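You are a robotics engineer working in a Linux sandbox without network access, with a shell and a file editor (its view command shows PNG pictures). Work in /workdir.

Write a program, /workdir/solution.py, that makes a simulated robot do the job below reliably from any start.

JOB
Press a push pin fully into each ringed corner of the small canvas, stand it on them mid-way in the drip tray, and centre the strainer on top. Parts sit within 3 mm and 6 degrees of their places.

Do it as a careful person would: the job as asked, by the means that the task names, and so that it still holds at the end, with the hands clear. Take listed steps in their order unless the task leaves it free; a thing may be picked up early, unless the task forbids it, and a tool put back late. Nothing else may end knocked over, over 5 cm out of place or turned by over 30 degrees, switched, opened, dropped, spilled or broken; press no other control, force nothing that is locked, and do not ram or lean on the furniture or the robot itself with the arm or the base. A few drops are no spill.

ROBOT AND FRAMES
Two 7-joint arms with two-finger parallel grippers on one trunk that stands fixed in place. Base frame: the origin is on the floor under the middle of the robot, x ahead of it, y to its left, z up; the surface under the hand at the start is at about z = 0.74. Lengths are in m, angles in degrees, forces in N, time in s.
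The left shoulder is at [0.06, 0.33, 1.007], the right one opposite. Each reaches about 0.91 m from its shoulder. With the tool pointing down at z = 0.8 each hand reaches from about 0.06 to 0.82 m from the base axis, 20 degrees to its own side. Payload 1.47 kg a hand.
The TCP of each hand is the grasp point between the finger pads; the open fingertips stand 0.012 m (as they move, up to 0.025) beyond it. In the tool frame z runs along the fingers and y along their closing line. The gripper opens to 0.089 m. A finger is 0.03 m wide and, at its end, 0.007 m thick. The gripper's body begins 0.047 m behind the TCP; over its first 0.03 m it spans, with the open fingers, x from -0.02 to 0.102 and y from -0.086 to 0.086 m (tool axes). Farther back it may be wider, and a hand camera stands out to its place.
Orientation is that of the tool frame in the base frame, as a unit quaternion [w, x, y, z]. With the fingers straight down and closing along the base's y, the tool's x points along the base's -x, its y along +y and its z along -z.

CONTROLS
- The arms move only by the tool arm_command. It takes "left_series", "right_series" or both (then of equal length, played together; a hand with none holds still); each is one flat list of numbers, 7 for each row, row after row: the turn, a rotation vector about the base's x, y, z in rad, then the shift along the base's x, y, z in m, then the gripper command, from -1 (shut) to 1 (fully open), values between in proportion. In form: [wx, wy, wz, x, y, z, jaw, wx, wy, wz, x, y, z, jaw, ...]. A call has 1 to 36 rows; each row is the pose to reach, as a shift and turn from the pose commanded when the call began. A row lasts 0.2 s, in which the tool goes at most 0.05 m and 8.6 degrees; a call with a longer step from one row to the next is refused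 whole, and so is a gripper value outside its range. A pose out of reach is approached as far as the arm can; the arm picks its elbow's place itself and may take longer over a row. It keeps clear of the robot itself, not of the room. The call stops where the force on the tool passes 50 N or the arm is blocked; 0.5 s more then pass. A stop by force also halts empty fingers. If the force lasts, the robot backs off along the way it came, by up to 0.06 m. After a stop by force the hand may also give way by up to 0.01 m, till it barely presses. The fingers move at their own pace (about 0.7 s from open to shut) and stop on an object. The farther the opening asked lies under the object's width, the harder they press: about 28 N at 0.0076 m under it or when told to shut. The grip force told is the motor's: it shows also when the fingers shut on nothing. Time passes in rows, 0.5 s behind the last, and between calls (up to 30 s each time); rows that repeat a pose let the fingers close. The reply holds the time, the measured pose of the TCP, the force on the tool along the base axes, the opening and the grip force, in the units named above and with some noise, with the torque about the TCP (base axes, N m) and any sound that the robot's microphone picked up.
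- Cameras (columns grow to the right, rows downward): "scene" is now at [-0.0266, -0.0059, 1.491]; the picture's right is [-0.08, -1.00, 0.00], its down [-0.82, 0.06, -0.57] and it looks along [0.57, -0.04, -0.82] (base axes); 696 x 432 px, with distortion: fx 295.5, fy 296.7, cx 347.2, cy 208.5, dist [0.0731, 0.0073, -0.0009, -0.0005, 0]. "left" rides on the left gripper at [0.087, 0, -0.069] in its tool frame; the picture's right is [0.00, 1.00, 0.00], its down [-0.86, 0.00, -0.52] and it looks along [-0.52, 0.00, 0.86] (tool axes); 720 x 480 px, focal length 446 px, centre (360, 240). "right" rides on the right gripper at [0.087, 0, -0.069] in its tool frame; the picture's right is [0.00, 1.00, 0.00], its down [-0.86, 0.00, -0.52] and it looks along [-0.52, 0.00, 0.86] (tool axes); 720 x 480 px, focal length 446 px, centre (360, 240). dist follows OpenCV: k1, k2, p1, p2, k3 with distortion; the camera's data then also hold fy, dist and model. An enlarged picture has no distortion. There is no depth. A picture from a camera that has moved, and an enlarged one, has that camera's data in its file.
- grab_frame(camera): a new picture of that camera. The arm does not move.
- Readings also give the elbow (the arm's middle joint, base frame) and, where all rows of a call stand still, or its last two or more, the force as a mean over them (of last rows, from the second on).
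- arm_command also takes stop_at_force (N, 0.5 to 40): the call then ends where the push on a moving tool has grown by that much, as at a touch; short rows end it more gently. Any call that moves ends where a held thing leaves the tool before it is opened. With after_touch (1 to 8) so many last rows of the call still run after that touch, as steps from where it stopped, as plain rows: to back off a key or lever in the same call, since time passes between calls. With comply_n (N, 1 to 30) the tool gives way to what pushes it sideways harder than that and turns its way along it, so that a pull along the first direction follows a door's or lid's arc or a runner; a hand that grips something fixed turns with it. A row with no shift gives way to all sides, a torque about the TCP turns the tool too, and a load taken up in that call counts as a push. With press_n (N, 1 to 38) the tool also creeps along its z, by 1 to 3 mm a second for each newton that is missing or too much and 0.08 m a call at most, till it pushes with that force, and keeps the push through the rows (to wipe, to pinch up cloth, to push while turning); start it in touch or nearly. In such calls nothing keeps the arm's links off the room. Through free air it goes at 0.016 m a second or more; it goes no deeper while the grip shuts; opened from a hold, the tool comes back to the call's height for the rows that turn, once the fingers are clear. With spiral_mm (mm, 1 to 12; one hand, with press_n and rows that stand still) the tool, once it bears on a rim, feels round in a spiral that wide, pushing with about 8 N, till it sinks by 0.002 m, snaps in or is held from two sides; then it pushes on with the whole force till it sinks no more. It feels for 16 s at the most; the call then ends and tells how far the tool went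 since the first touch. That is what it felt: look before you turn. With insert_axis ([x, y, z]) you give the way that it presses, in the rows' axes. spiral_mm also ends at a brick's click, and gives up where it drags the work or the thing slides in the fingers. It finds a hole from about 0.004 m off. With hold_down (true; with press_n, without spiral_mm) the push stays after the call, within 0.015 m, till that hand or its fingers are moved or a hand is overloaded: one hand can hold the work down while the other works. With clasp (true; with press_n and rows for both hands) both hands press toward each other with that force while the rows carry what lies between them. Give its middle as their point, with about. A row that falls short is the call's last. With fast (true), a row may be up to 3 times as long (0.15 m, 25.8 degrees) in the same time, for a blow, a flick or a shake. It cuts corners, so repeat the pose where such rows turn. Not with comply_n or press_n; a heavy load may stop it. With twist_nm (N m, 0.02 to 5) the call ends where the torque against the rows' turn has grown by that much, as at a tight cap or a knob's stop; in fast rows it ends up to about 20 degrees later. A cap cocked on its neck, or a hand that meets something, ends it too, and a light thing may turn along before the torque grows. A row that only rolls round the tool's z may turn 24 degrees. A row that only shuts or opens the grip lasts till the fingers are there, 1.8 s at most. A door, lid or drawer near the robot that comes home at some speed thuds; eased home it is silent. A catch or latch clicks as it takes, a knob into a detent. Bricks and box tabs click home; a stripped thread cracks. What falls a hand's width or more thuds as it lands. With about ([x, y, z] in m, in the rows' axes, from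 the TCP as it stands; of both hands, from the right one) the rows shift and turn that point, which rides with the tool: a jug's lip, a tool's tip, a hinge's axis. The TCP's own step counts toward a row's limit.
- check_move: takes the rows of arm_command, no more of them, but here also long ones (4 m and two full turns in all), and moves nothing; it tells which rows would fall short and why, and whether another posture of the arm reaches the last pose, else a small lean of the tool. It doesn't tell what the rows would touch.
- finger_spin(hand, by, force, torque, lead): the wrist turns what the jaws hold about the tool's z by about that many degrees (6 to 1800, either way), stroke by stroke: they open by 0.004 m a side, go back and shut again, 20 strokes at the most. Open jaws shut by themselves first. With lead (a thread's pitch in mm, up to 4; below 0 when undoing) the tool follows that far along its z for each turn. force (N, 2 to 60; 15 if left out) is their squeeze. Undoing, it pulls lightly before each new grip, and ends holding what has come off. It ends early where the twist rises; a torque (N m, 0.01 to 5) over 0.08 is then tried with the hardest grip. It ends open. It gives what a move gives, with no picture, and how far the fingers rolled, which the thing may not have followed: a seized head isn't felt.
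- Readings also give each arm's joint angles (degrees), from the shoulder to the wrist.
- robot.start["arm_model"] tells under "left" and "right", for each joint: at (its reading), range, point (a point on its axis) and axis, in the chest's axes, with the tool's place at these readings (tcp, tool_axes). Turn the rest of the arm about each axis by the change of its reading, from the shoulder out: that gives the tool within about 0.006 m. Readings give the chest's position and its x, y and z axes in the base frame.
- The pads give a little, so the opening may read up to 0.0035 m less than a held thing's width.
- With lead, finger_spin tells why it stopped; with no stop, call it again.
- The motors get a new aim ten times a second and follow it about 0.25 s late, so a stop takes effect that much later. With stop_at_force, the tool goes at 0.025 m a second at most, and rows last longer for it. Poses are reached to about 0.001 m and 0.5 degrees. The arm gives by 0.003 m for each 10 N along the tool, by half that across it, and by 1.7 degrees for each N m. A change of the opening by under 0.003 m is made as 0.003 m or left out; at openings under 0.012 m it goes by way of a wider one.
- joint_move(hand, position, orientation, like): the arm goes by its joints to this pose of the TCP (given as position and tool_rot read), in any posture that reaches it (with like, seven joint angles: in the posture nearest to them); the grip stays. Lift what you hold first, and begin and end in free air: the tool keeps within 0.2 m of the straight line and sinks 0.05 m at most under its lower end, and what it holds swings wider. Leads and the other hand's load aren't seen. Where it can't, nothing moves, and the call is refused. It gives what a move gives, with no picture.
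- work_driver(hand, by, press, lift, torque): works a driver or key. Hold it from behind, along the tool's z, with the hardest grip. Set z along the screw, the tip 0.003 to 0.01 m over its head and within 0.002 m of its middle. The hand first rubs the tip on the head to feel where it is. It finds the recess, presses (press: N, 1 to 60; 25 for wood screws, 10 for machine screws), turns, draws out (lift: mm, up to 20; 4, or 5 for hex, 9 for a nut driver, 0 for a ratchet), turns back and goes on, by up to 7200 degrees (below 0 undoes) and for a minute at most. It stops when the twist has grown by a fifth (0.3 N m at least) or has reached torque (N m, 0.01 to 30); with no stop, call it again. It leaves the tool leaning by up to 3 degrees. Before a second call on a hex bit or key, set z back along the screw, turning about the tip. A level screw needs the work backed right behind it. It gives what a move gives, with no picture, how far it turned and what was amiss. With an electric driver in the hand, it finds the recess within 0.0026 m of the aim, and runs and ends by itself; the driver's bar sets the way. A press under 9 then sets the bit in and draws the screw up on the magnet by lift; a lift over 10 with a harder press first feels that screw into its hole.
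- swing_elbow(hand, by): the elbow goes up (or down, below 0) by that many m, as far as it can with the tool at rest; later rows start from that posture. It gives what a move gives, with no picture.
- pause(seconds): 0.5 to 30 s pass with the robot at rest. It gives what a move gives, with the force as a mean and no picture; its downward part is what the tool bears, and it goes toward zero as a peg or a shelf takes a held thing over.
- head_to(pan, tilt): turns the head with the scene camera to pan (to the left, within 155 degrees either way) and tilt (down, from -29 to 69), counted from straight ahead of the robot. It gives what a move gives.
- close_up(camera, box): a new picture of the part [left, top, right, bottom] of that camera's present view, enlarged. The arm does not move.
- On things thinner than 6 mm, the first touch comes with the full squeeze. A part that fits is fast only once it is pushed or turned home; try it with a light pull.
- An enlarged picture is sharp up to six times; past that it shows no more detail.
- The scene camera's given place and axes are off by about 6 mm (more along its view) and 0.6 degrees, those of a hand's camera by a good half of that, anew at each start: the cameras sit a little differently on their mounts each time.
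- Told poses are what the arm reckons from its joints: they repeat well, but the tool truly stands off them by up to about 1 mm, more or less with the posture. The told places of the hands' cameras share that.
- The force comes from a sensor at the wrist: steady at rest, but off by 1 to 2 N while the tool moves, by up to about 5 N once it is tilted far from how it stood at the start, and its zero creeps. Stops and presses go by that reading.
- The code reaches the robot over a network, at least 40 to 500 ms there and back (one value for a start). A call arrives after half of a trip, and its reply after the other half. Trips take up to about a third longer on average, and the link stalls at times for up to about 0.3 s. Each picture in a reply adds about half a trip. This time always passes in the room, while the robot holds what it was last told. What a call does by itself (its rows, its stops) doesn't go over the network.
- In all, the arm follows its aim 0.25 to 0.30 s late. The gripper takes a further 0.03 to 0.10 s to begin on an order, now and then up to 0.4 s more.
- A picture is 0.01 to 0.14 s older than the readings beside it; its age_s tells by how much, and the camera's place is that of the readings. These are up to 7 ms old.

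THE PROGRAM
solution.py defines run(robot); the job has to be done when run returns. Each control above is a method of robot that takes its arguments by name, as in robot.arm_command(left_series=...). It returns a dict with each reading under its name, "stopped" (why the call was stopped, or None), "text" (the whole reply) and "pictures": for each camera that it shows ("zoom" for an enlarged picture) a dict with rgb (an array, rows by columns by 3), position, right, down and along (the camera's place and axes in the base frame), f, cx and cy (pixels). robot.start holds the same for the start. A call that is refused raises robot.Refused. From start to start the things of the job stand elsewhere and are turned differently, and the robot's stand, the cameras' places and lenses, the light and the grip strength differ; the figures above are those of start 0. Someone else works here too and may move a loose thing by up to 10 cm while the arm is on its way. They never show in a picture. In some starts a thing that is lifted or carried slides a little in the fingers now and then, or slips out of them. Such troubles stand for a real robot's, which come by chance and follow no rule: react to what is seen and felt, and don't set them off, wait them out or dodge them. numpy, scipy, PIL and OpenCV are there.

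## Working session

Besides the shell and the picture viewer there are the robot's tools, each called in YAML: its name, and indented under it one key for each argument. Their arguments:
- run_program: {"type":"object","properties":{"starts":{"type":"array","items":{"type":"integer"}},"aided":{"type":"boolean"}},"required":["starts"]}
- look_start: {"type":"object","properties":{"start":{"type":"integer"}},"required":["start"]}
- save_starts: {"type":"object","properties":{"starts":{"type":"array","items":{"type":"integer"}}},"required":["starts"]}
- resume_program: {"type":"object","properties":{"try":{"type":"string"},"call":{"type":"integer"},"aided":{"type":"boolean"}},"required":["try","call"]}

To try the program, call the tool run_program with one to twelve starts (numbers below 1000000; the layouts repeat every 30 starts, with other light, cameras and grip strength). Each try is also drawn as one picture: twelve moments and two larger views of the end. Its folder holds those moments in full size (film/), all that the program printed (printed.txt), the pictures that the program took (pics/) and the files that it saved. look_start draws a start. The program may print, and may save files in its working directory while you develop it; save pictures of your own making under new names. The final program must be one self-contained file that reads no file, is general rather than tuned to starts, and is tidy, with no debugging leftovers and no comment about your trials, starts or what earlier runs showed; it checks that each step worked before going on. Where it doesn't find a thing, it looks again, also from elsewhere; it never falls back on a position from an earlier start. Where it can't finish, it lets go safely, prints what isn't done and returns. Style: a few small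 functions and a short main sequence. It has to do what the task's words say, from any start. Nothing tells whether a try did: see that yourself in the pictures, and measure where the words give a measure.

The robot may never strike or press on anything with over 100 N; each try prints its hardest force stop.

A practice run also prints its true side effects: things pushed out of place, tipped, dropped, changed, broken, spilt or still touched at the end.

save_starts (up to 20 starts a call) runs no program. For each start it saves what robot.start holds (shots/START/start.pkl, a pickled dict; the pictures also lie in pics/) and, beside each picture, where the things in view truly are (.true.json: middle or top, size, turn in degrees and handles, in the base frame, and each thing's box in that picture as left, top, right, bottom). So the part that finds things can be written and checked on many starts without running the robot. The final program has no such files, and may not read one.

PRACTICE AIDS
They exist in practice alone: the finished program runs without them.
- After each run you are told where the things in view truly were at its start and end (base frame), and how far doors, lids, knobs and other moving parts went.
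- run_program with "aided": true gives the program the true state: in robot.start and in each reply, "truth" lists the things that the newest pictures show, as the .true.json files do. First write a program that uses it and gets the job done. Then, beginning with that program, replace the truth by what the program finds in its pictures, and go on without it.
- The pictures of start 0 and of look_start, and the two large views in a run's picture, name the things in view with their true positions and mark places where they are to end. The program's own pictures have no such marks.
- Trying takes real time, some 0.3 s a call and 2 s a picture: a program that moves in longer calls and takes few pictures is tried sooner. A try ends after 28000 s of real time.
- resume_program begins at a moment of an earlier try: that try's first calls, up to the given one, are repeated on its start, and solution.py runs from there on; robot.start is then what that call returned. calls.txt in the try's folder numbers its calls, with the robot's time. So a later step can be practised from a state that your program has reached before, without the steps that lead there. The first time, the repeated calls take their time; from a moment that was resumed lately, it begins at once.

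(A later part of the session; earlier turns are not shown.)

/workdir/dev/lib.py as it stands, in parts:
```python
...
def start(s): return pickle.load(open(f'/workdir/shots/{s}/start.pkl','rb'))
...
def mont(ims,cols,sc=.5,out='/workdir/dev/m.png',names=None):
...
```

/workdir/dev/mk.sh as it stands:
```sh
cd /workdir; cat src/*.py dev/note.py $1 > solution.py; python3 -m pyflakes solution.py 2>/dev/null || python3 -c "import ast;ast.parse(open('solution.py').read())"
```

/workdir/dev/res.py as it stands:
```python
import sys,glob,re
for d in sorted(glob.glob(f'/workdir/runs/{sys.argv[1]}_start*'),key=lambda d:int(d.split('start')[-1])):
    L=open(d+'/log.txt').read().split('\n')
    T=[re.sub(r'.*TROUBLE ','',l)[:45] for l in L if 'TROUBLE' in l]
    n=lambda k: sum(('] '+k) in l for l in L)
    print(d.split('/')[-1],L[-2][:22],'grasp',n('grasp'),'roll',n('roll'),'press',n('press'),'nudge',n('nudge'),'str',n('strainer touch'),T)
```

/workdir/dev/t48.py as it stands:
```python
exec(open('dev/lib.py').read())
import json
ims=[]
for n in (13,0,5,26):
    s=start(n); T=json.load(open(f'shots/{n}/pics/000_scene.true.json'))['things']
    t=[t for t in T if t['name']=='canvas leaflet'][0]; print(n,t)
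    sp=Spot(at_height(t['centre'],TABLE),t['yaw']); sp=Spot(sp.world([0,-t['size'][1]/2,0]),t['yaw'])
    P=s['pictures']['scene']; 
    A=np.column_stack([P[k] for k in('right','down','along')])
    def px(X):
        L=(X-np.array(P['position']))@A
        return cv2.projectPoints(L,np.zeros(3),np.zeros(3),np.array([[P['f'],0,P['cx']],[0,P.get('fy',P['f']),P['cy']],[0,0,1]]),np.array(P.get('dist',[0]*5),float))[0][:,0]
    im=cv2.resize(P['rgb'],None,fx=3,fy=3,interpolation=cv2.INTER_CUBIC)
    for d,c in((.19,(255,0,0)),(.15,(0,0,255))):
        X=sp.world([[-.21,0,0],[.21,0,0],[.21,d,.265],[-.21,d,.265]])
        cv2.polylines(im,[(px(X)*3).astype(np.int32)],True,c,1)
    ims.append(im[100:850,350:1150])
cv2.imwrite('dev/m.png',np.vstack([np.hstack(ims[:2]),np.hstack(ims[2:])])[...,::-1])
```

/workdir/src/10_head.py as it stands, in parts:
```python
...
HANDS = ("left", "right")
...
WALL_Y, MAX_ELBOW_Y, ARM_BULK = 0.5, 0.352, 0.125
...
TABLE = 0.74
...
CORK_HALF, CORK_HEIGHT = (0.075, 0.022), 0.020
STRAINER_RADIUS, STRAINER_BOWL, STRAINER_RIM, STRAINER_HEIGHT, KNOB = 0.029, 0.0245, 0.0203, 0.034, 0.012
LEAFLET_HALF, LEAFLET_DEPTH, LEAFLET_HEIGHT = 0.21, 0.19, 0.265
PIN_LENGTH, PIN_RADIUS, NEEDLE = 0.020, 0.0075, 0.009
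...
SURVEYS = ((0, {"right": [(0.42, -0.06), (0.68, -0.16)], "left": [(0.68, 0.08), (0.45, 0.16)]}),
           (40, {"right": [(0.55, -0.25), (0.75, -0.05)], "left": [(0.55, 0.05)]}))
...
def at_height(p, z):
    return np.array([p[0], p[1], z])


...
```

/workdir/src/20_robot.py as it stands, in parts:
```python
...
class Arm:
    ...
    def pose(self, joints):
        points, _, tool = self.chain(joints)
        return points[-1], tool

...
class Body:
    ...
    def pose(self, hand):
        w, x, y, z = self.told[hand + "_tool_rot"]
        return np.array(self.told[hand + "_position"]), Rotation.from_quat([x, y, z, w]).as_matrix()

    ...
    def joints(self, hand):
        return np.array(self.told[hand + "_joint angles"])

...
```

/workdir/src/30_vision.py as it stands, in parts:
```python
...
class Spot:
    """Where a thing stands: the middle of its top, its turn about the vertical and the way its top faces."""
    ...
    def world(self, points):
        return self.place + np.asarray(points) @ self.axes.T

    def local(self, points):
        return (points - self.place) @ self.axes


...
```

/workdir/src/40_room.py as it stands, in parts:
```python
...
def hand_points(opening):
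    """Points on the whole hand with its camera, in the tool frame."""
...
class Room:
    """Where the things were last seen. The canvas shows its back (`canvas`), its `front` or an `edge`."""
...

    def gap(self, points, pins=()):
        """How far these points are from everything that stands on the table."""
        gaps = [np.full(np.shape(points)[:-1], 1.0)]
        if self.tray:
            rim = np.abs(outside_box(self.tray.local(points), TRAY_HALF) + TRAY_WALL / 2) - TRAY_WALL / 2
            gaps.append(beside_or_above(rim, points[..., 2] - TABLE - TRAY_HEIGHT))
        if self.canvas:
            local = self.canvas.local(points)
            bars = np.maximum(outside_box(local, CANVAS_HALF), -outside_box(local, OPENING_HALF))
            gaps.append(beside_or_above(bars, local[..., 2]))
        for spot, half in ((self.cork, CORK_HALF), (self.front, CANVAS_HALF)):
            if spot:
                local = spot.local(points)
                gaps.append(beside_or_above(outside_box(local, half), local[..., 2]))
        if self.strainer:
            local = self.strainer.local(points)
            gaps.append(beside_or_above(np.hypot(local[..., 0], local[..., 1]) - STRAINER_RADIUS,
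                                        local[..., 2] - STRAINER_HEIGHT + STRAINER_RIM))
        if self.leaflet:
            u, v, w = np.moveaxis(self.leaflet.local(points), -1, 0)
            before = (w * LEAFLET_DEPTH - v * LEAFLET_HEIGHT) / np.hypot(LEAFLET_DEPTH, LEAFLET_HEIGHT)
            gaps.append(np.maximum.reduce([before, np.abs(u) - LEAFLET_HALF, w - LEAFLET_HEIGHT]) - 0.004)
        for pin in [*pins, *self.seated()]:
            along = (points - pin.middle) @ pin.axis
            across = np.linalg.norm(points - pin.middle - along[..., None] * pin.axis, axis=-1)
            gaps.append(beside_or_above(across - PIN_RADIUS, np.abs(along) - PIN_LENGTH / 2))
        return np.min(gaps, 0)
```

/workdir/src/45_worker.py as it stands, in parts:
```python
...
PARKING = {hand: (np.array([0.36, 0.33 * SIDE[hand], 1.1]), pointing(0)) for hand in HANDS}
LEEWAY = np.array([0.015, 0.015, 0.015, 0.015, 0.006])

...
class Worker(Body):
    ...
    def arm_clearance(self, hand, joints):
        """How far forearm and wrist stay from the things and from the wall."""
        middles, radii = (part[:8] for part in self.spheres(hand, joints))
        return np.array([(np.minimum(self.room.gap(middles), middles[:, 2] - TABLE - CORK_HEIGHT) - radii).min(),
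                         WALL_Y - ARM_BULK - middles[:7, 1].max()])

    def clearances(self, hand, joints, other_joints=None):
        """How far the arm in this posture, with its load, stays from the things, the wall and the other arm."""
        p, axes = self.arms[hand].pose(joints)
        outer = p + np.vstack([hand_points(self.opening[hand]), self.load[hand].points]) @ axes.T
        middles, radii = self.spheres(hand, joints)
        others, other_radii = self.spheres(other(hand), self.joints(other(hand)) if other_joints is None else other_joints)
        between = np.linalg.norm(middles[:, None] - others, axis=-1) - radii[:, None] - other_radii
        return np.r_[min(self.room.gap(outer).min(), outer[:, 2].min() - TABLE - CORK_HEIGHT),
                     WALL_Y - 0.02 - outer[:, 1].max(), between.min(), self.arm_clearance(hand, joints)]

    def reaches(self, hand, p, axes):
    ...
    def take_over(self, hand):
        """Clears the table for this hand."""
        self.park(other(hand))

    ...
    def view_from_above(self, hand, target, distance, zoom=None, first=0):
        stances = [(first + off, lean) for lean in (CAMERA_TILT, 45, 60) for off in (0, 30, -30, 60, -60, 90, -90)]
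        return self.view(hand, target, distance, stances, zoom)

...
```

```bash
cd /workdir && sed -i 's/for n in (13,0,5,26)/for n in (13,4,6,18)/' dev/t48.py && python3 dev/t48.py
```

```text
13 {'name': 'canvas leaflet', 'centre': [0.523, 0.318, 0.873], 'size': [0.42, 0.193, 0.265], 'yaw': -2.0, 'tilt': 0, 'foot_top_z': [0.74, 1.005], 'box': [190, 70, 321, 243]}
4 {'name': 'canvas leaflet', 'centre': [0.808, 0.231, 0.873], 'size': [0.42, 0.193, 0.265], 'yaw': -49.0, 'tilt': 0, 'foot_top_z': [0.74, 1.005], 'box': [196, 29, 330, 185]}
6 {'name': 'canvas leaflet', 'centre': [0.828, 0.143, 0.873], 'size': [0.42, 0.193, 0.265], 'yaw': -58.0, 'tilt': 0, 'foot_top_z': [0.74, 1.005], 'box': [158, 9, 329, 179]}
18 {'name': 'canvas leaflet', 'centre': [0.501, 0.346, 0.873], 'size': [0.42, 0.193, 0.265], 'yaw': 1.0, 'tilt': 0, 'foot_top_z': [0.74, 1.005], 'box': [141, 105, 275, 256]}
```

View /workdir/dev/m.png

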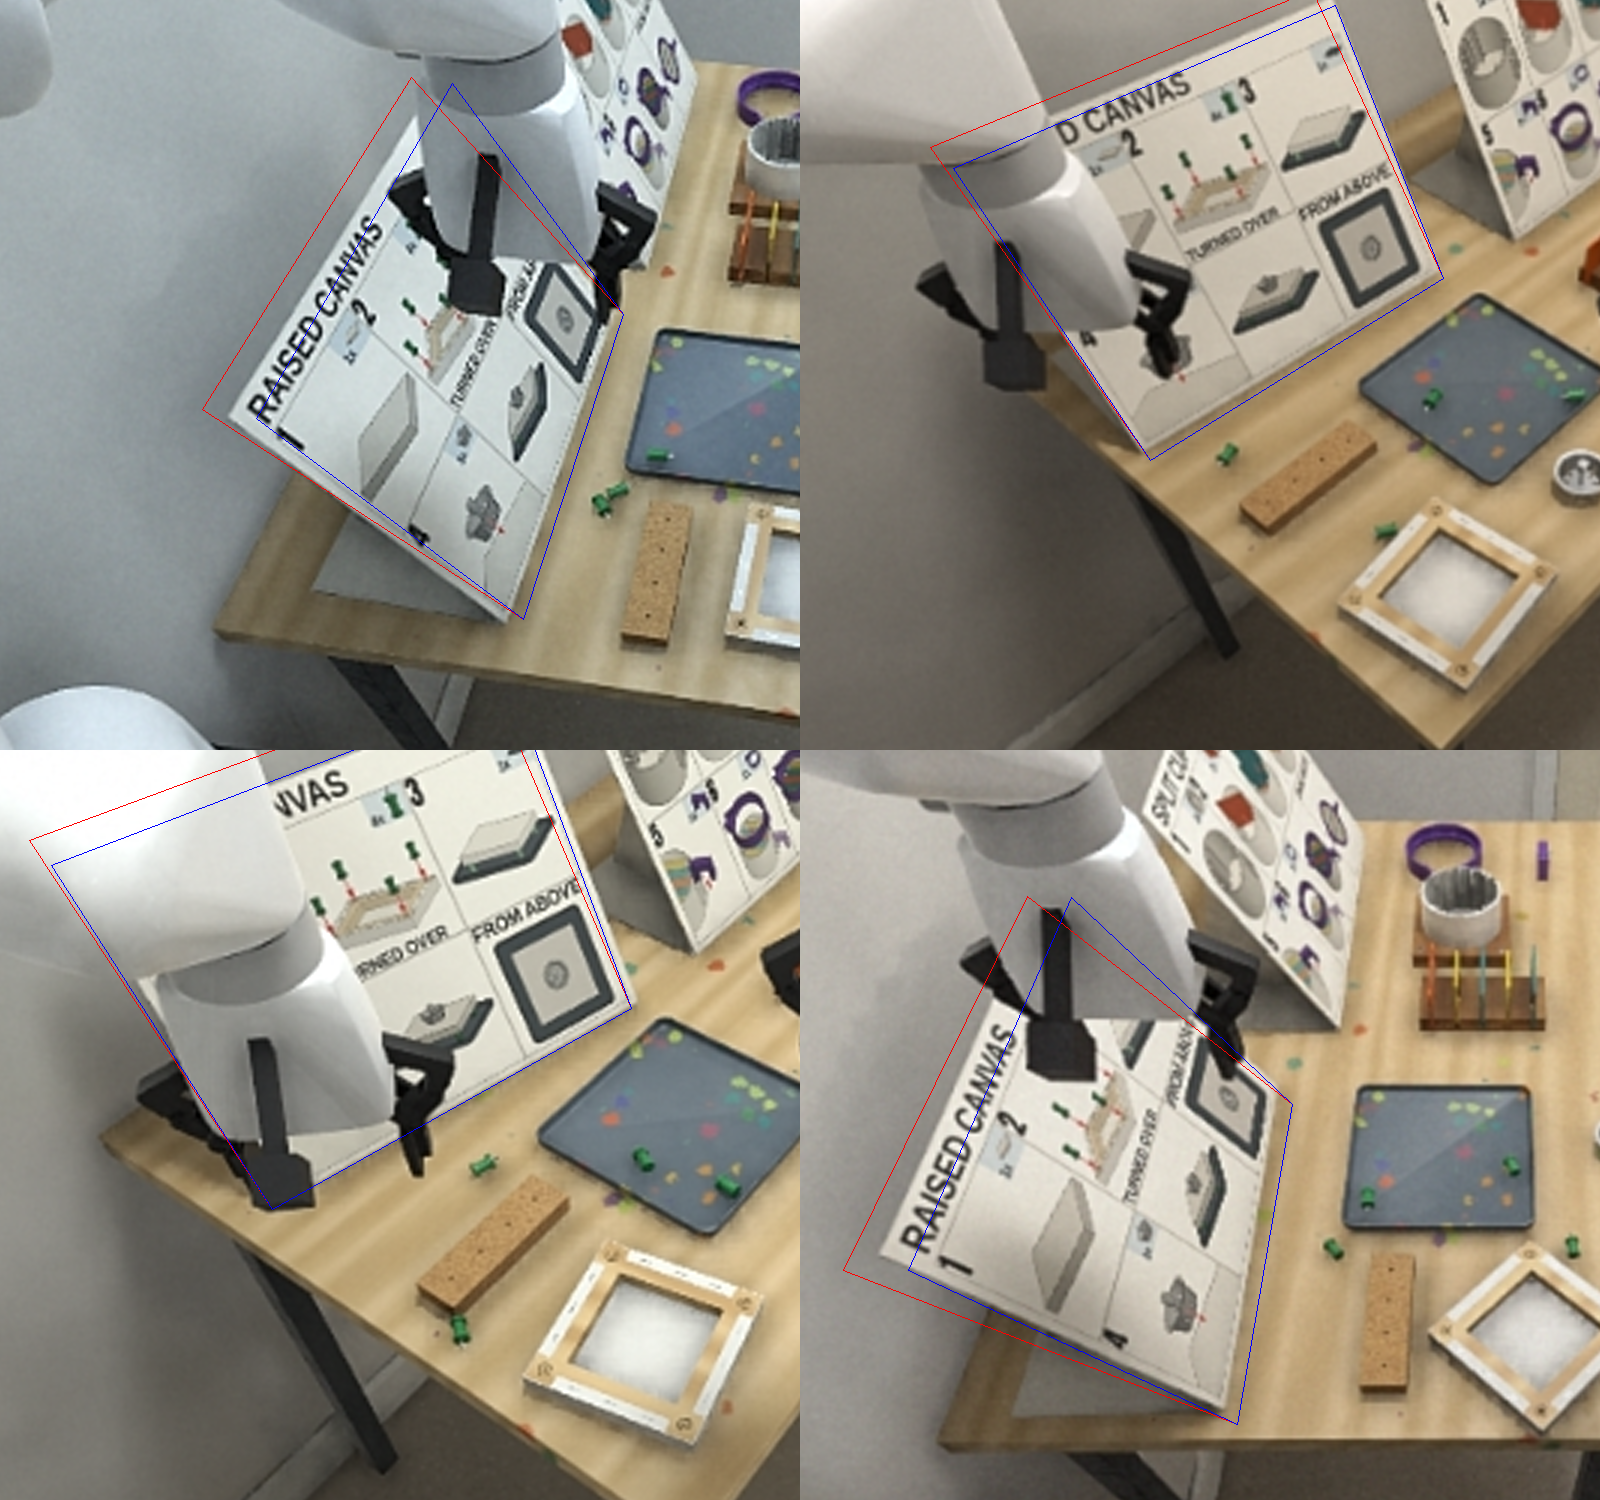

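```bash
cd /workdir && python3 - <<'EOF'
import re
def sub(f,a,b):
    s=open(f).read(); assert s.count(a)==1,(f,a,s.count(a)); open(f,'w').write(s.replace(a,b))
sub('src/10_head.py','LEAFLET_HEIGHT = 0.21, 0.19, 0.265','LEAFLET_HEIGHT = 0.21, 0.149, 0.265')
sub('src/40_room.py','''    def gap(self, points, pins=()):
        """How far these points are from everything that stands on the table."""
        gaps = [np.full(np.shape(points)[:-1], 1.0)]
''','''    def leaflet_gap(self, points):
        """How far these points are from the leaflet, which leans back on its stand."""
        if not self.leaflet:
            return np.ones(np.shape(points)[:-1])
        u, v, w = np.moveaxis(self.leaflet.local(points), -1, 0)
        before = (w * LEAFLET_DEPTH - v * LEAFLET_HEIGHT) / np.hypot(LEAFLET_DEPTH, LEAFLET_HEIGHT)
        return np.maximum.reduce([before, np.abs(u) - LEAFLET_HALF, w - LEAFLET_HEIGHT]) - 0.004

    def gap(self, points, pins=()):
        """How far these points are from everything that stands on the table."""
        gaps = [self.leaflet_gap(points)]
''')
sub('src/40_room.py','''        if self.leaflet:
            u, v, w = np.moveaxis(self.leaflet.local(points), -1, 0)
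            before = (w * LEAFLET_DEPTH - v * LEAFLET_HEIGHT) / np.hypot(LEAFLET_DEPTH, LEAFLET_HEIGHT)
            gaps.append(np.maximum.reduce([before, np.abs(u) - LEAFLET_HALF, w - LEAFLET_HEIGHT]) - 0.004)
        for pin''','''        for pin''')
sub('src/45_worker.py','LEEWAY = np.array([0.015, 0.015, 0.015, 0.015, 0.006])','LEEWAY = np.array([0.015, 0.03, 0.015, 0.015, 0.015, 0.006])')
sub('src/45_worker.py','''stays from the things, the wall and the other arm."""''','''stays from things, leaflet, wall and other arm."""''')
sub('src/45_worker.py','''outer[:, 2].min() - TABLE - CORK_HEIGHT),
                     WALL_Y - 0.02 - outer[:, 1].max(), between.min(), self.arm_clearance(hand, joints)]''','''outer[:, 2].min() - TABLE - CORK_HEIGHT),
                     self.room.leaflet_gap(outer).min(), WALL_Y - 0.02 - outer[:, 1].max(), between.min(),
                     self.arm_clearance(hand, joints)]''')
EOF
grep -h "survey" runs/055_start*/log.txt | awk '{print}' | cut -c1-220 | awk 'NR%3==1' | head -20
cat > dev/t49.py <<'EOF'
exec(open('dev/lib.py').read())
class R: pass
def note(*a,**k): pass
class Fake(Worker):
    def by_joints(s,h,j):
        for q in np.linspace(s.joints(h),j,25):
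            p,A=s.arms[h].pose(q); H=p+hand_points(.089)@A.T
            s.log.append((s.true.leaflet_gap(H).min()+.004, H[:,2].min(), s.n))
        s.n+=1
        p,A=s.arms[h].pose(j); x,y,z,w=Rotation.from_matrix(A).as_quat()
        s.told.update({h+'_joint angles':j,h+'_position':p,h+'_tool_rot':[w,x,y,z]})
    def look(s,*a): return None
    def grip(s,*a): pass
for n in range(30):
    r=R(); r.start=start(n); w=Fake(r); w.log=[]; w.n=0
    T=[t for t in json.load(open(f'shots/{n}/pics/000_scene.true.json'))['things'] if t['name']=='canvas leaflet']
    w.true=Room()
    if T:
        t=T[0]; sp=Spot(at_height(t['centre'],TABLE),t['yaw']); w.true.leaflet=Spot(sp.world([0,-t['size'][1]/2,0]),t['yaw'])
    for first,targets in SURVEYS:
        for hand in HANDS[::-1]:
            w.take_over(hand)
            for x,y in targets[hand]: w.view_from_above(hand,np.array([x,y,TABLE]),.48,first=first)
    L=np.array(w.log); later=L[L[:,2]>0]
    print(n,r.start['left_position'],r.start['right_position'],'start %.0f first move %.0f later %.0f'%(1e3*L[0,0],1e3*L[L[:,2]==0,0].min(),1e3*later[:,0].min()),'low z',L[L[:,2]==0,1].min().round(3),later[:,1].min().round(3), L[L[:,2]>1,1].min().round(3))
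EOF
python3 dev/t49.py
```

```text
[12 19s r22] survey Spot([381.1 -24.4],75.2) None None Spot([601.7  98.4],0.1) Spot([642.5 -69.9],0.0) Spot([381.7 145.1],0.0) Spot([588.1 281.3],8.9) 4
[434 588s r654] survey Spot([387.1 -16.7],74.6,z753.4,t0.3) None None Spot([604.8 102.4],-0.0) Spot([647.1 -70.2],0.0) Spot([384.6 149.2],0.0) Spot([592.5 284.9],8.9) 4
[460 642s r732] survey Spot([469.8 -18.7],40.7,z755.2,t0.3) None None Spot([ 678.1 -106.6],45.2) Spot([ 574.2 -265.2],0.0) Spot([556.4  74.6],134.7) Spot([772.  94.],-46.7) 4
[360 493s r540] survey Spot([412.5  10.2],51.6) None None Spot([675.8 -38.4],44.8) Spot([ 535.  -132.1],0.0) Spot([555.1 150.5],135.0) Spot([734.8 165. ],-49.2) 7
[41 76s r92] survey Spot([414.8  -0.6],74.6) None None Spot([655.3 101.6],0.0) Spot([706.9 -73.5],0.0) Spot([434.8 146.1],0.0) Spot([568.  265.3],-4.8) 4
[40 83s r95] survey Spot([433.  -41.2],57.3) None None Spot([ 676.8 -110.1],45.0) Spot([ 573.3 -275.8],0.0) Spot([554.8  73.6],135.0) Spot([746.2  92.1],-57.8) 4
[40 75s r109] survey Spot([476.2 -25.8],1.8) None None Spot([703.6 101.2],-0.3) Spot([642.9 -68.3],0.0) Spot([483.6 146.8],0.0) Spot([614.1 311.5],4.8) 4
[40 86s r100] survey Spot([363.3 -76.2],86.0) None None Spot([606.1  52. ],-0.0) Spot([ 695.7 -128. ],0.0) Spot([386.   98.8],0.0) Spot([532.  255.9],-6.6) 4
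[13 20s r39] survey Spot([502.1 -24.5],2.9) None None Spot([706.4  95.9],-0.1) Spot([738.9 -59.6],0.0) Spot([483.3 147.4],0.3) Spot([608.1 266.9],-2.9) 4
[585 851s r885] survey None Spot([705.4 103.6],0.9,z781.7,t0.2) None Spot([705.7 102.9],0.3) Spot([707.1 104.2],0.0) Spot([489.5 144.8],0.4) Spot([608.1 269.4],-3.0) 4
[483 638s r695] survey Spot([392.9 -85.8],18.5,z755.1,t0.2) None None Spot([604.   52.6],0.2) Spot([ 683.7 -155.6],0.0) Spot([383.9  99.5],0.1) Spot([554.  224.6],1.3) 4
[438 541s r618] survey Spot([317.6  26.1],6.3,z752.7,t0.1) None None Spot([554.8 101.7],0.0) Spot([656.  -66.9],0.0) Spot([336.1 141. ],-0.2) Spot([486.  279.5],2.4) 4
[373 504s r566] survey Spot([411.9 -20. ],-1.4) None None Spot([654.4  51.7],0.2) Spot([ 653.1 -136.4],0.0) Spot([435.4  95.3],0.3) Spot([554.  211.1],1.6) 7
[12 20s r30] survey Spot([400.2 -52.8],87.6) None None Spot([603.3  54.8],0.2) Spot([ 661.6 -144.9],0.0) Spot([383.1 100.5],0.1) Spot([512.  225.7],-1.8) 4
[516 756s r789] survey Spot([404.6 -49.2],87.4,z754.5,t0.4) None None Spot([605.4  52.1],0.1) Spot([ 655.2 -144.6],0.0) Spot([384.2  98.9],0.0) Spot([520. 226.],-2.1) 4
0 [0.4381, 0.265, 0.9872] [0.4476, -0.1159, 1.0126] start 1004 first move 1004 later 1004 low z 0.975 1.0 1.082
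1 [0.4589, 0.2726, 0.9727] [0.446, -0.1229, 1.0083] start 135 first move 133 later 151 low z 0.961 0.996 1.082
2 [0.4768, 0.2401, 0.9744] [0.4285, -0.175, 1.0801] start 91 first move 91 later 97 low z 0.963 1.068 1.082
3 [0.4544, 0.2814, 0.9788] [0.453, -0.0908, 1.0471] start 61 first move 60 later 89 low z 0.967 1.035 1.082
4 [0.468, 0.2573, 1.0082] [0.4231, -0.1861, 1.0137] start 212 first move 212 later 230 low z 0.997 1.002 1.082
5 [0.4325, 0.1649, 1.0603] [0.4282, -0.1749, 1.0683] start 197 first move 59 later 59 low z 1.048 1.055 1.057
6 [0.44, 0.1434, 0.9998] [0.4163, -0.2025, 1.0646] start 290 first move 271 later 212 low z 0.988 1.053 1.082
7 [0.4408, 0.1406, 1.0206] [0.4548, -0.2414, 1.0566] start 217 first move 89 later 89 low z 1.008 1.045 1.082
8 [0.5589, 0.1697, 0.9768] [0.4093, -0.2167, 1.0251] start 130 first move 81 later 83 low z 0.965 1.013 1.082
9 [0.4055, 0.225, 1.0822] [0.4949, -0.2063, 0.9902] start 158 first move 83 later 83 low z 1.071 0.979 1.082
10 [0.4223, 0.1897, 1.0073] [0.4055, -0.2224, 1.031] start 103 first move 59 later 80 low z 0.995 1.019 1.082
11 [0.4334, 0.1621, 1.0358] [0.419, -0.1963, 1.0685] start 190 first move 81 later 83 low z 1.024 1.057 1.082
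12 [0.4157, 0.2054, 1.045] [0.3786, -0.0991, 1.0727] start 96 first move 65 later 80 low z 1.034 1.061 1.082
13 [0.4252, 0.1829, 1.053] [0.6293, -0.211, 0.9818] start 134 first move 72 later 80 low z 1.041 0.97 1.082
14 [0.4825, 0.1706, 0.9836] [0.4231, -0.1871, 1.0409] start 178 first move 176 later 173 low z 0.972 1.029 1.082
15 [0.4359, 0.1562, 1.0374] [0.4157, -0.2042, 1.0315] start 318 first move 214 later 214 low z 1.026 1.02 1.02
16 [0.384, 0.2581, 1.0834] [0.4497, -0.1113, 0.98] start 170 first move 120 later 120 low z 1.071 0.969 1.082
17 [0.4449, 0.2836, 1.015] [0.4027, -0.5375, 1.0716] start 85 first move 84 later 92 low z 1.003 1.06 1.082
18 [0.4064, 0.2215, 1.0757] [0.4209, -0.1927, 1.0724] start 132 first move 78 later 80 low z 1.064 1.061 1.082
19 [0.4065, 0.2209, 1.0653] [0.4108, -0.2125, 1.0546] start 168 first move 91 later 91 low z 1.053 1.043 1.082
20 [0.4384, 0.1488, 1.0267] [0.4118, -0.2112, 1.0795] start 1004 first move 1004 later 1004 low z 1.015 1.067 1.082
21 [0.4393, 0.1458, 0.9994] [0.4861, -0.2281, 0.9903] start 287 first move 260 later 227 low z 0.987 0.978 1.082
22 [0.4592, 0.2726, 1.0161] [0.4573, -0.0723, 1.0246] start 70 first move 64 later 81 low z 1.004 1.013 1.082
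23 [0.3975, 0.2374, 1.0742] [0.4514, -0.1002, 1.0326] start 98 first move 75 later 80 low z 1.063 1.02 1.082
24 [0.4486, 0.1146, 0.9933] [0.5442, -0.2955, 0.9991] start 220 first move 165 later 152 low z 0.982 0.987 1.082
25 [0.4777, 0.2398, 0.9859] [0.4701, -0.1857, 1.0415] start 88 first move 66 later 81 low z 0.974 1.03 1.083
26 [0.3962, 0.2407, 1.045] [0.4221, -0.1901, 1.0323] start 144 first move 98 later 98 low z 1.033 1.021 1.083
27 [0.4295, 0.1726, 1.0569] [0.4548, -0.2454, 1.0407] start 1004 first move 1004 later 1004 low z 1.045 1.029 1.029
28 [0.4128, 0.2091, 1.0287] [0.3718, -0.1231, 1.0788] start 176 first move 112 later 112 low z 1.017 1.066 1.082
29 [0.4341, 0.1607, 1.0271] [0.4165, -0.2016, 1.0492] start 1004 first move 1004 later 1004 low z 1.016 1.021 1.037
```

```bash
cd /workdir && for d in runs/045_start30 runs/049_start50 runs/051_start57 runs/051_start59 runs/051_start60; do grep -h survey $d/log.txt | head -1 | cut -c1-200; done; cat > dev/t50.py <<'EOF'
exec(open('dev/lib.py').read())
mont([start(n)['pictures']['scene']['rgb'] for n in (0,20,27,29)],2,1.0,names=[0,20,27,29])
EOF
python3 dev/t50.py
```

```text
[12 17s r25] survey Spot([416.   21.3],25.9) None None Spot([676.3 -35.2],45.2) Spot([ 656.9 -297. ],0.0) Spot([553.7 151.2],135.3) Spot([790.2 146.2],-47.6) 4
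[13 20s r48] survey Spot([428.9 -30.7],46.3) None None Spot([ 678.  -107.9],44.6) Spot([ 552.6 -216.4],0.0) Spot([555.8  82.4],134.7) Spot([780.3  63. ],-49.7) 4
[12 21s r33] survey Spot([466.2 -15.8],40.6) None None Spot([ 678.1 -106.9],45.1) Spot([ 574.  -267.5],0.0) Spot([553.8  77.5],134.7) Spot([772.  94.],-46.7) 4
[12 19s r25] survey Spot([478.6 -35.4],22.2) None None Spot([ 743.3 -106.1],45.0) Spot([ 657.9 -272.9],0.0) Spot([621.2  76. ],135.1) Spot([824.5  94.6],-40.5) 4
[12 20s r32] survey Spot([413.8  22. ],25.9) None None Spot([671.8 -34. ],44.8) Spot([ 655.8 -296.8],0.0) Spot([550.9 152.3],134.7) Spot([786.4 146.4],-48.0) 4
```

View /workdir/dev/m.png

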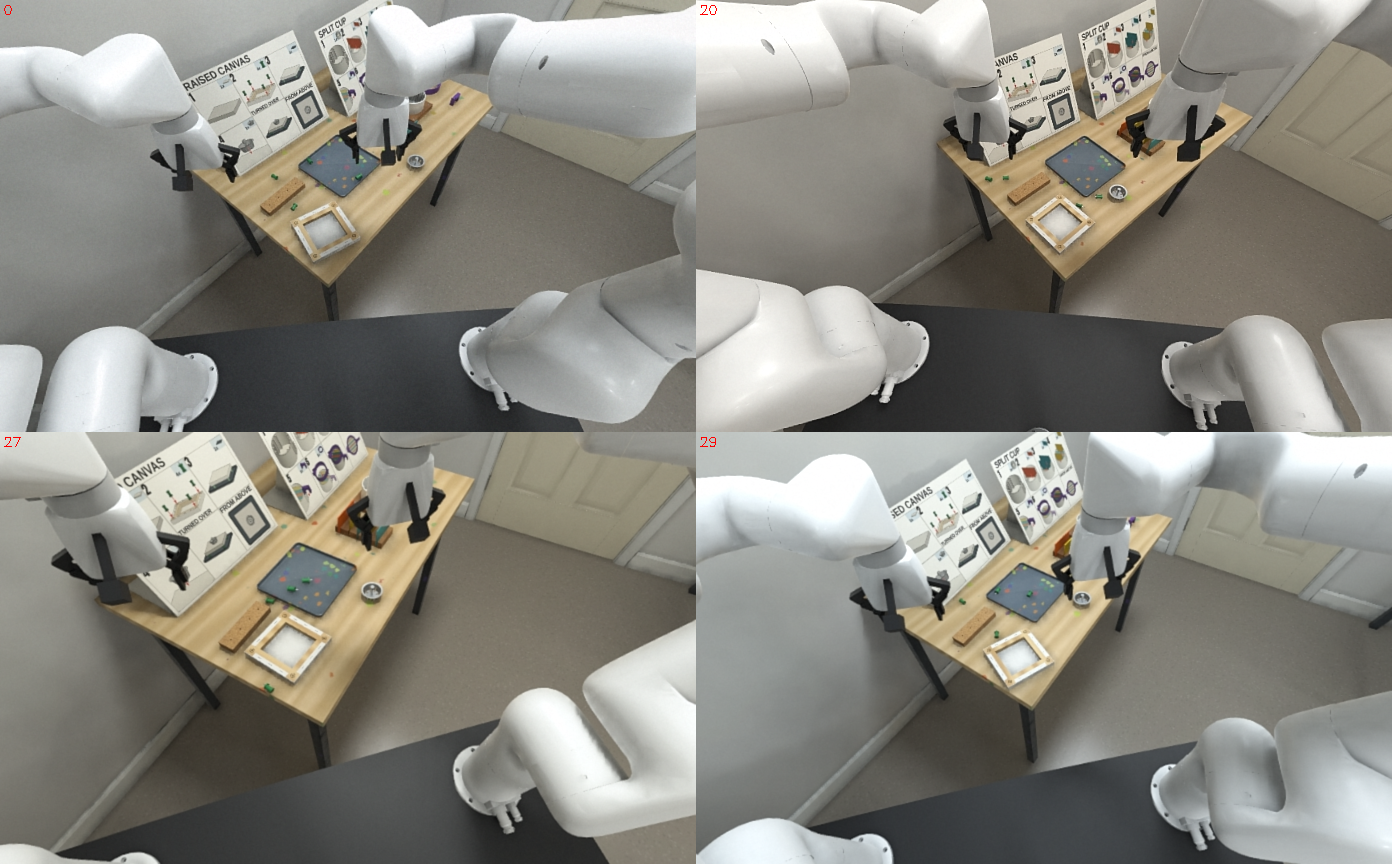

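```bash
cd /workdir && sh dev/mk.sh
```

```text
(no output)
```

run_program:
  starts: [100,102,103,113,108,98,92,104,96,116,114,99]

```text
start 100: the program ran to its end; ended at 731 s after 536 calls; force stops 0; side effects: none; picture: runs/068_start100/film.png
truly, at the start (base frame, m): small white canvas middle [0.386, -0.087, 0.748], turned 108.0 degrees; pouring strainer middle [0.685, -0.153, 0.757], turned -138.0 degrees; large push pin middle [0.553, 0.078, 0.751], turned 83.0 degrees; large push pin middle [0.467, 0.037, 0.747], turned -70.0 degrees; large push pin middle [0.649, -0.068, 0.747], turned -117.0 degrees; large push pin middle [0.562, -0.073, 0.747], turned 122.0 degrees; canvas leaflet middle [0.547, 0.32, 0.873], turned 1.0 degrees; drip tray middle [0.605, 0.052, 0.747], turned 0.0 degrees; cork block middle [0.385, 0.097, 0.75], turned 0.0 degrees; long divider middle [0.855, 0.071, 0.775], turned 0.0 degrees; short divider middle [0.855, 0.039, 0.775], turned 0.0 degrees; medium divider middle [0.855, 0.007, 0.775], turned 0.0 degrees; slotted block middle [0.855, 0.007, 0.751], turned 0.0 degrees
truly, at the end (base frame, m): small white canvas middle [0.605, 0.052, 0.772], turned 0.0 degrees; pouring strainer middle [0.605, 0.053, 0.798], turned -113.0 degrees; large push pin middle [0.667, 0.115, 0.758], turned 124.0 degrees; large push pin middle [0.667, -0.009, 0.759], turned 116.0 degrees; large push pin middle [0.543, 0.114, 0.759], turned 168.0 degrees; large push pin middle [0.543, -0.01, 0.758], turned 44.0 degrees; canvas leaflet middle [0.547, 0.32, 0.873], turned 1.0 degrees; cork block middle [0.385, 0.097, 0.75], turned 0.0 degrees

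start 102: the program ran to its end; ended at 720 s after 503 calls; force stops 0; side effects: none; picture: runs/068_start102/film.png
truly, at the start (base frame, m): small white canvas middle [0.411, -0.023, 0.748], turned -1.0 degrees; pouring strainer middle [0.653, -0.138, 0.757], turned 50.0 degrees; large push pin middle [0.328, 0.18, 0.747], turned -136.0 degrees; large push pin middle [0.587, 0.127, 0.751], turned -87.0 degrees; large push pin middle [0.649, 0.096, 0.751], turned 145.0 degrees; large push pin middle [0.516, 0.064, 0.747], turned -105.0 degrees; canvas leaflet middle [0.552, 0.308, 0.873], turned 1.0 degrees; cork block middle [0.435, 0.097, 0.75], turned 0.0 degrees; drip tray middle [0.655, 0.052, 0.747], turned 0.0 degrees
truly, at the end (base frame, m): small white canvas middle [0.655, 0.052, 0.772], turned 0.0 degrees; pouring strainer middle [0.655, 0.053, 0.798], turned 65.0 degrees; large push pin middle [0.593, 0.114, 0.758], turned -165.0 degrees; large push pin middle [0.593, -0.01, 0.758], turned 82.0 degrees; large push pin middle [0.717, -0.009, 0.758], turned 13.0 degrees; large push pin middle [0.717, 0.115, 0.759], turned 25.0 degrees; canvas leaflet middle [0.552, 0.308, 0.873], turned 1.0 degrees; cork block middle [0.435, 0.097, 0.75], turned 0.0 degrees

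start 103: the program ran to its end; ended at 921 s after 583 calls; force stops 0; side effects: none; picture: runs/068_start103/film.png
truly, at the start (base frame, m): small white canvas middle [0.398, -0.054, 0.748], turned -2.0 degrees; pouring strainer middle [0.654, -0.144, 0.757], turned -173.0 degrees; large push pin middle [0.413, -0.151, 0.747], turned 106.0 degrees; large push pin middle [0.477, 0.153, 0.747], turned -146.0 degrees; large push pin middle [0.45, 0.167, 0.747], turned 126.0 degrees; large push pin middle [0.525, 0.119, 0.751], turned -178.0 degrees; canvas leaflet middle [0.523, 0.318, 0.873], turned -2.0 degrees; cork block middle [0.385, 0.097, 0.75], turned 0.0 degrees; drip tray middle [0.605, 0.052, 0.747], turned 0.0 degrees
truly, at the end (base frame, m): small white canvas middle [0.606, 0.05, 0.772], turned 89.0 degrees; pouring strainer middle [0.605, 0.05, 0.798], turned -156.0 degrees; large push pin middle [0.667, -0.012, 0.759], turned 132.0 degrees; large push pin middle [0.545, 0.113, 0.758], turned -86.0 degrees; large push pin middle [0.668, 0.112, 0.759], turned 80.0 degrees; large push pin middle [0.543, -0.011, 0.758], turned 104.0 degrees; canvas leaflet middle [0.523, 0.318, 0.873], turned -2.0 degrees; cork block middle [0.385, 0.097, 0.75], turned 0.0 degrees
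Mishap: a pin is no longer where it was.

start 113: the program ran to its end; ended at 707 s after 524 calls; force stops 0; side effects: none; picture: runs/068_start113/film.png
truly, at the start (base frame, m): small white canvas middle [0.467, -0.046, 0.748], turned -8.0 degrees; pouring strainer middle [0.843, -0.125, 0.757], turned 140.0 degrees; large push pin middle [0.432, 0.173, 0.747], turned -61.0 degrees; large push pin middle [0.622, -0.083, 0.747], turned -65.0 degrees; large push pin middle [0.409, 0.165, 0.747], turned -4.0 degrees; large push pin middle [0.498, -0.172, 0.747], turned 49.0 degrees; canvas leaflet middle [0.63, 0.324, 0.873], turned 1.0 degrees; cork block middle [0.485, 0.097, 0.75], turned 0.0 degrees
truly, at the end (base frame, m): small white canvas middle [0.705, 0.051, 0.772], turned -180.0 degrees; pouring strainer middle [0.705, 0.052, 0.798], turned 156.0 degrees; large push pin middle [0.643, 0.113, 0.759], turned -167.0 degrees; large push pin middle [0.767, -0.01, 0.758], turned 12.0 degrees; large push pin middle [0.643, -0.011, 0.758], turned -157.0 degrees; large push pin middle [0.767, 0.114, 0.759], turned -89.0 degrees; canvas leaflet middle [0.63, 0.324, 0.873], turned 1.0 degrees; cork block middle [0.485, 0.097, 0.75], turned 0.0 degrees

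start 108: the program ran to its end; ended at 943 s after 536 calls; force stops 0; side effects: none; picture: runs/068_start108/film.png
truly, at the start (base frame, m): small white canvas middle [0.373, -0.049, 0.748], turned 137.0 degrees; pouring strainer middle [0.623, -0.152, 0.757], turned -8.0 degrees; large push pin middle [0.476, 0.164, 0.747], turned -50.0 degrees; large push pin middle [0.534, 0.13, 0.751], turned 94.0 degrees; large push pin middle [0.481, -0.091, 0.747], turned -87.0 degrees; large push pin middle [0.588, -0.027, 0.751], turned -70.0 degrees; canvas leaflet middle [0.501, 0.346, 0.873], turned 1.0 degrees; cork block middle [0.385, 0.097, 0.75], turned 0.0 degrees; drip tray middle [0.605, 0.052, 0.747], turned 0.0 degrees
truly, at the end (base frame, m): small white canvas middle [0.605, 0.051, 0.772], turned 0.0 degrees; pouring strainer middle [0.606, 0.052, 0.798], turned 8.0 degrees; large push pin middle [0.667, -0.012, 0.759], turned 141.0 degrees; large push pin middle [0.543, -0.011, 0.758], turned -18.0 degrees; large push pin middle [0.668, 0.112, 0.759], turned 55.0 degrees; large push pin middle [0.544, 0.113, 0.759], turned -36.0 degrees; canvas leaflet middle [0.501, 0.346, 0.873], turned 1.0 degrees; cork block middle [0.385, 0.097, 0.75], turned 0.0 degrees

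start 98: the program ran to its end; ended at 749 s after 531 calls; force stops 0; side effects: none; picture: runs/068_start98/film.png
truly, at the start (base frame, m): small white canvas middle [0.363, -0.077, 0.748], turned -94.0 degrees; pouring strainer middle [0.695, -0.128, 0.757], turned 60.0 degrees; large push pin middle [0.449, -0.013, 0.754], turned 98.0 degrees; large push pin middle [0.476, 0.143, 0.747], turned -161.0 degrees; large push pin middle [0.571, -0.174, 0.747], turned -17.0 degrees; large push pin middle [0.586, 0.033, 0.751], turned -44.0 degrees; cork block middle [0.385, 0.097, 0.75], turned 0.0 degrees; canvas leaflet middle [0.547, 0.35, 0.873], turned -7.0 degrees; drip tray middle [0.605, 0.052, 0.747], turned 0.0 degrees
truly, at the end (base frame, m): small white canvas middle [0.605, 0.052, 0.772], turned 180.0 degrees; pouring strainer middle [0.605, 0.053, 0.798], turned 77.0 degrees; large push pin middle [0.667, 0.113, 0.759], turned 48.0 degrees; large push pin middle [0.543, 0.114, 0.758], turned 156.0 degrees; large push pin middle [0.543, -0.01, 0.758], turned -94.0 degrees; large push pin middle [0.667, -0.011, 0.758], turned 89.0 degrees; canvas leaflet middle [0.547, 0.35, 0.873], turned -7.0 degrees; cork block middle [0.385, 0.097, 0.75], turned 0.0 degrees
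Mishap: a pin is no longer where it was.

start 92: the program ran to its end; ended at 791 s after 583 calls; force stops 0; side effects: none; picture: runs/068_start92/film.png
truly, at the start (base frame, m): small white canvas middle [0.476, -0.091, 0.748], turned -15.0 degrees; pouring strainer middle [0.778, -0.116, 0.757], turned -131.0 degrees; large push pin middle [0.632, 0.011, 0.751], turned 116.0 degrees; large push pin middle [0.589, 0.066, 0.747], turned 163.0 degrees; large push pin middle [0.579, 0.114, 0.747], turned -31.0 degrees; large push pin middle [0.685, -0.042, 0.751], turned 97.0 degrees; canvas leaflet middle [0.637, 0.345, 0.873], turned -11.0 degrees; cork block middle [0.485, 0.097, 0.75], turned 0.0 degrees; drip tray middle [0.705, 0.052, 0.747], turned 0.0 degrees
truly, at the end (base frame, m): small white canvas middle [0.707, 0.051, 0.772], turned 90.0 degrees; pouring strainer middle [0.707, 0.051, 0.798], turned -117.0 degrees; large push pin middle [0.769, -0.011, 0.759], turned 115.0 degrees; large push pin middle [0.644, 0.112, 0.758], turned -88.0 degrees; large push pin middle [0.645, -0.012, 0.758], turned 126.0 degrees; large push pin middle [0.768, 0.113, 0.759], turned -146.0 degrees; canvas leaflet middle [0.637, 0.345, 0.873], turned -11.0 degrees; cork block middle [0.485, 0.097, 0.75], turned 0.0 degrees

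start 104: the program ran to its end; ended at 702 s after 528 calls; force stops 0; side effects: none; picture: runs/068_start104/film.png
truly, at the start (base frame, m): small white canvas middle [0.407, -0.064, 0.748], turned 29.0 degrees; pouring strainer middle [0.543, -0.207, 0.757], turned 71.0 degrees; large push pin middle [0.548, 0.028, 0.747], turned -171.0 degrees; large push pin middle [0.436, 0.105, 0.747], turned -120.0 degrees; large push pin middle [0.508, 0.181, 0.747], turned -86.0 degrees; large push pin middle [0.613, 0.15, 0.747], turned 68.0 degrees; cork block middle [0.553, 0.079, 0.75], turned -45.0 degrees; drip tray middle [0.677, -0.108, 0.747], turned -45.0 degrees; canvas leaflet middle [0.822, 0.158, 0.873], turned -42.0 degrees
truly, at the end (base frame, m): small white canvas middle [0.676, -0.108, 0.772], turned 45.0 degrees; pouring strainer middle [0.677, -0.107, 0.798], turned 69.0 degrees; large push pin middle [0.589, -0.108, 0.758], turned 100.0 degrees
Mishap: the right hand doesn't hold the strainer.

start 96: the program ran to its end; ended at 332 s after 151 calls; force stops 0; side effects: none; picture: runs/068_start96/film.png
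truly, at the start (base frame, m): small white canvas middle [0.433, -0.04, 0.748], turned -123.0 degrees; pouring strainer middle [0.573, -0.274, 0.757], turned -107.0 degrees; large push pin middle [0.652, 0.083, 0.747], turned -152.0 degrees; large push pin middle [0.465, 0.113, 0.747], turned 97.0 degrees; large push pin middle [0.633, -0.061, 0.751], turned -76.0 degrees; large push pin middle [0.588, -0.132, 0.751], turned -49.0 degrees; cork block middle [0.553, 0.079, 0.75], turned -45.0 degrees; drip tray middle [0.677, -0.108, 0.747], turned -45.0 degrees; medium divider middle [0.776, -0.362, 0.775], turned -45.0 degrees; short divider middle [0.799, -0.34, 0.775], turned -45.0 degrees; medium divider middle [0.822, -0.317, 0.775], turned -45.0 degrees
truly, at the end (base frame, m): small white canvas middle [0.433, -0.04, 0.748], turned -123.0 degrees; pouring strainer middle [0.573, -0.274, 0.757], turned -107.0 degrees; large push pin middle [0.652, 0.083, 0.747], turned -152.0 degrees; large push pin middle [0.465, 0.113, 0.747], turned 97.0 degrees; large push pin middle [0.633, -0.061, 0.751], turned -76.0 degrees; large push pin middle [0.588, -0.132, 0.751], turned -49.0 degrees
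Mishap: the right camera can't be matched with its hand.
Mishap: the right camera can't be matched with its hand.
Mishap: the right camera can't be matched with its hand.
Not done: 4 of the pins, the canvas and the strainer.

start 116: the program ran to its end; ended at 697 s after 535 calls; force stops 0; side effects: none; picture: runs/068_start116/film.png
truly, at the start (base frame, m): small white canvas middle [0.365, -0.018, 0.748], turned 87.0 degrees; pouring strainer middle [0.672, -0.085, 0.757], turned -30.0 degrees; large push pin middle [0.519, -0.089, 0.747], turned 61.0 degrees; large push pin middle [0.555, 0.084, 0.751], turned 105.0 degrees; large push pin middle [0.371, 0.088, 0.747], turned -92.0 degrees; large push pin middle [0.476, 0.161, 0.747], turned 90.0 degrees; canvas leaflet middle [0.573, 0.387, 0.873], turned -3.0 degrees; cork block middle [0.385, 0.147, 0.75], turned 0.0 degrees; drip tray middle [0.605, 0.102, 0.747], turned 0.0 degrees
truly, at the end (base frame, m): small white canvas middle [0.605, 0.103, 0.772], turned 91.0 degrees; pouring strainer middle [0.605, 0.104, 0.798], turned -13.0 degrees; canvas leaflet middle [0.573, 0.387, 0.873], turned -3.0 degrees; cork block middle [0.385, 0.147, 0.75], turned 0.0 degrees

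start 114: the program ran to its end; ended at 861 s after 541 calls; force stops 0; side effects: none; picture: runs/068_start114/film.png
truly, at the start (base frame, m): small white canvas middle [0.407, -0.042, 0.748], turned -49.0 degrees; pouring strainer middle [0.485, -0.169, 0.757], turned -4.0 degrees; large push pin middle [0.706, 0.055, 0.747], turned -147.0 degrees; large push pin middle [0.579, 0.135, 0.747], turned -82.0 degrees; large push pin middle [0.685, -0.061, 0.751], turned 172.0 degrees; large push pin middle [0.654, -0.022, 0.751], turned 154.0 degrees; cork block middle [0.553, 0.079, 0.75], turned -45.0 degrees; drip tray middle [0.677, -0.108, 0.747], turned -45.0 degrees
truly, at the end (base frame, m): small white canvas middle [0.676, -0.108, 0.772], turned -135.0 degrees; pouring strainer middle [0.676, -0.108, 0.798], turned -10.0 degrees; large push pin middle [0.764, -0.108, 0.759], turned 7.0 degrees; large push pin middle [0.589, -0.108, 0.759], turned -172.0 degrees; large push pin middle [0.676, -0.021, 0.759], turned -89.0 degrees; large push pin middle [0.676, -0.196, 0.758], turned -56.0 degrees
Mishap: the right arm was held up on its way (stopped (right hand): the held thing left the tool; the commanded pose is now the measured one).

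start 99: the program ran to its end; ended at 698 s after 514 calls; force stops 0; side effects: none; picture: runs/068_start99/film.png
truly, at the start (base frame, m): small white canvas middle [0.502, -0.023, 0.748], turned 3.0 degrees; pouring strainer middle [0.738, -0.058, 0.757], turned 166.0 degrees; large push pin middle [0.624, 0.133, 0.751], turned 25.0 degrees; large push pin middle [0.691, 0.147, 0.751], turned 90.0 degrees; large push pin middle [0.624, -0.045, 0.747], turned 16.0 degrees; large push pin middle [0.666, 0.044, 0.751], turned -127.0 degrees; canvas leaflet middle [0.617, 0.364, 0.873], turned -3.0 degrees; cork block middle [0.485, 0.147, 0.75], turned 0.0 degrees; drip tray middle [0.705, 0.102, 0.747], turned 0.0 degrees
truly, at the end (base frame, m): small white canvas middle [0.706, 0.102, 0.772], turned 90.0 degrees; pouring strainer middle [0.708, 0.103, 0.798], turned 178.0 degrees; canvas leaflet middle [0.617, 0.364, 0.873], turned -3.0 degrees; cork block middle [0.485, 0.147, 0.75], turned 0.0 degrees
```

```bash
cd /workdir && cat runs/068_start96/log.txt | cut -c1-250; ls runs/068_start96/pics | head -70; python3 dev/res.py 068
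```

```text
[12 21s r27] survey Spot([436.5 -40.8],57.7) None None Spot([ 679.4 -109.9],45.4) Spot([ 573.6 -281.2],0.0) Spot([552.   86.8],134.9) Spot([737.8 107.9],-58.4) 4
[50 108s r95] TROUBLE the right camera can't be matched with its hand
[61 126s r111] survey Spot([436.6 -40.8],57.7) None None Spot([ 679.3 -109.8],45.4) Spot([ 573.4 -281.1],0.0) Spot([552.3  82.6],134.8) Spot([739.2 101.5],-58.5) 4
[99 213s r172] TROUBLE the right camera can't be matched with its hand
[110 232s r193] survey Spot([436.5 -40.8],57.7) None None Spot([ 679.3 -109.8],45.4) Spot([ 573.5 -281.2],0.0) Spot([552.3  82.8],134.6) Spot([739.3 101.6],-58.5) 4
[148 324s r258] TROUBLE the right camera can't be matched with its hand
[151 332s r261] END
000_left.json
000_left.png
000_right.json
000_right.png
000_scene.json
000_scene.png
006_right.json
006_right.png
009_right.json
009_right.png
013_left.json
013_left.png
015_left.json
015_left.png
019_left.json
019_left.png
021_left.json
021_left.png
024_left.json
024_left.png
028_left.json
028_left.png
032_right.json
032_right.png
034_right.json
034_right.png
037_right.json
037_right.png
041_right.json
041_right.png
043_right.json
043_right.png
046_right.json
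046_right.png
048_right.json
048_right.png
052_right.json
052_right.png
055_right.json
055_right.png
057_right.json
057_right.png
060_right.json
060_right.png
064_right.json
064_right.png
069_right.json
069_right.png
071_right.json
071_right.png
075_left.json
075_left.png
077_left.json
077_left.png
081_left.json
081_left.png
083_left.json
083_left.png
086_left.json
086_left.png
090_left.json
090_left.png
093_right.json
093_right.png
096_right.json
096_right.png
098_right.json
098_right.png
102_right.json
102_right.png
068_start92 [583 790s r832] END grasp 7 roll 1 press 8 nudge 3 str 1 []
068_start96 [151 332s r261] END grasp 0 roll 0 press 0 nudge 0 str 0 ["the right camera can't be matched with its ha", "the right camera can't be matched with its ha", "the right camera can't be matched with its ha"]
068_start98 [531 749s r768] END grasp 6 roll 0 press 8 nudge 0 str 1 ['a pin is no longer where it was']
068_start99 [514 698s r690] END grasp 5 roll 0 press 8 nudge 1 str 1 []
068_start100 [536 731s r756] END grasp 6 roll 0 press 8 nudge 0 str 2 []
068_start102 [503 720s r771] END grasp 4 roll 0 press 9 nudge 1 str 1 []
068_start103 [583 921s r896] END grasp 8 roll 0 press 8 nudge 1 str 1 ['a pin is no longer where it was']
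068_start104 [528 702s r690] END grasp 5 roll 0 press 8 nudge 2 str 1 ["the right hand doesn't hold the strainer"]
068_start108 [536 943s r869] END grasp 6 roll 0 press 8 nudge 1 str 2 []
068_start113 [524 706s r726] END grasp 6 roll 0 press 8 nudge 1 str 1 []
068_start114 [541 861s r858] END grasp 5 roll 0 press 8 nudge 0 str 1 ['the right arm was held up on its way (stopped']
068_start116 [535 697s r712] END grasp 6 roll 0 press 8 nudge 3 str 1 []
```

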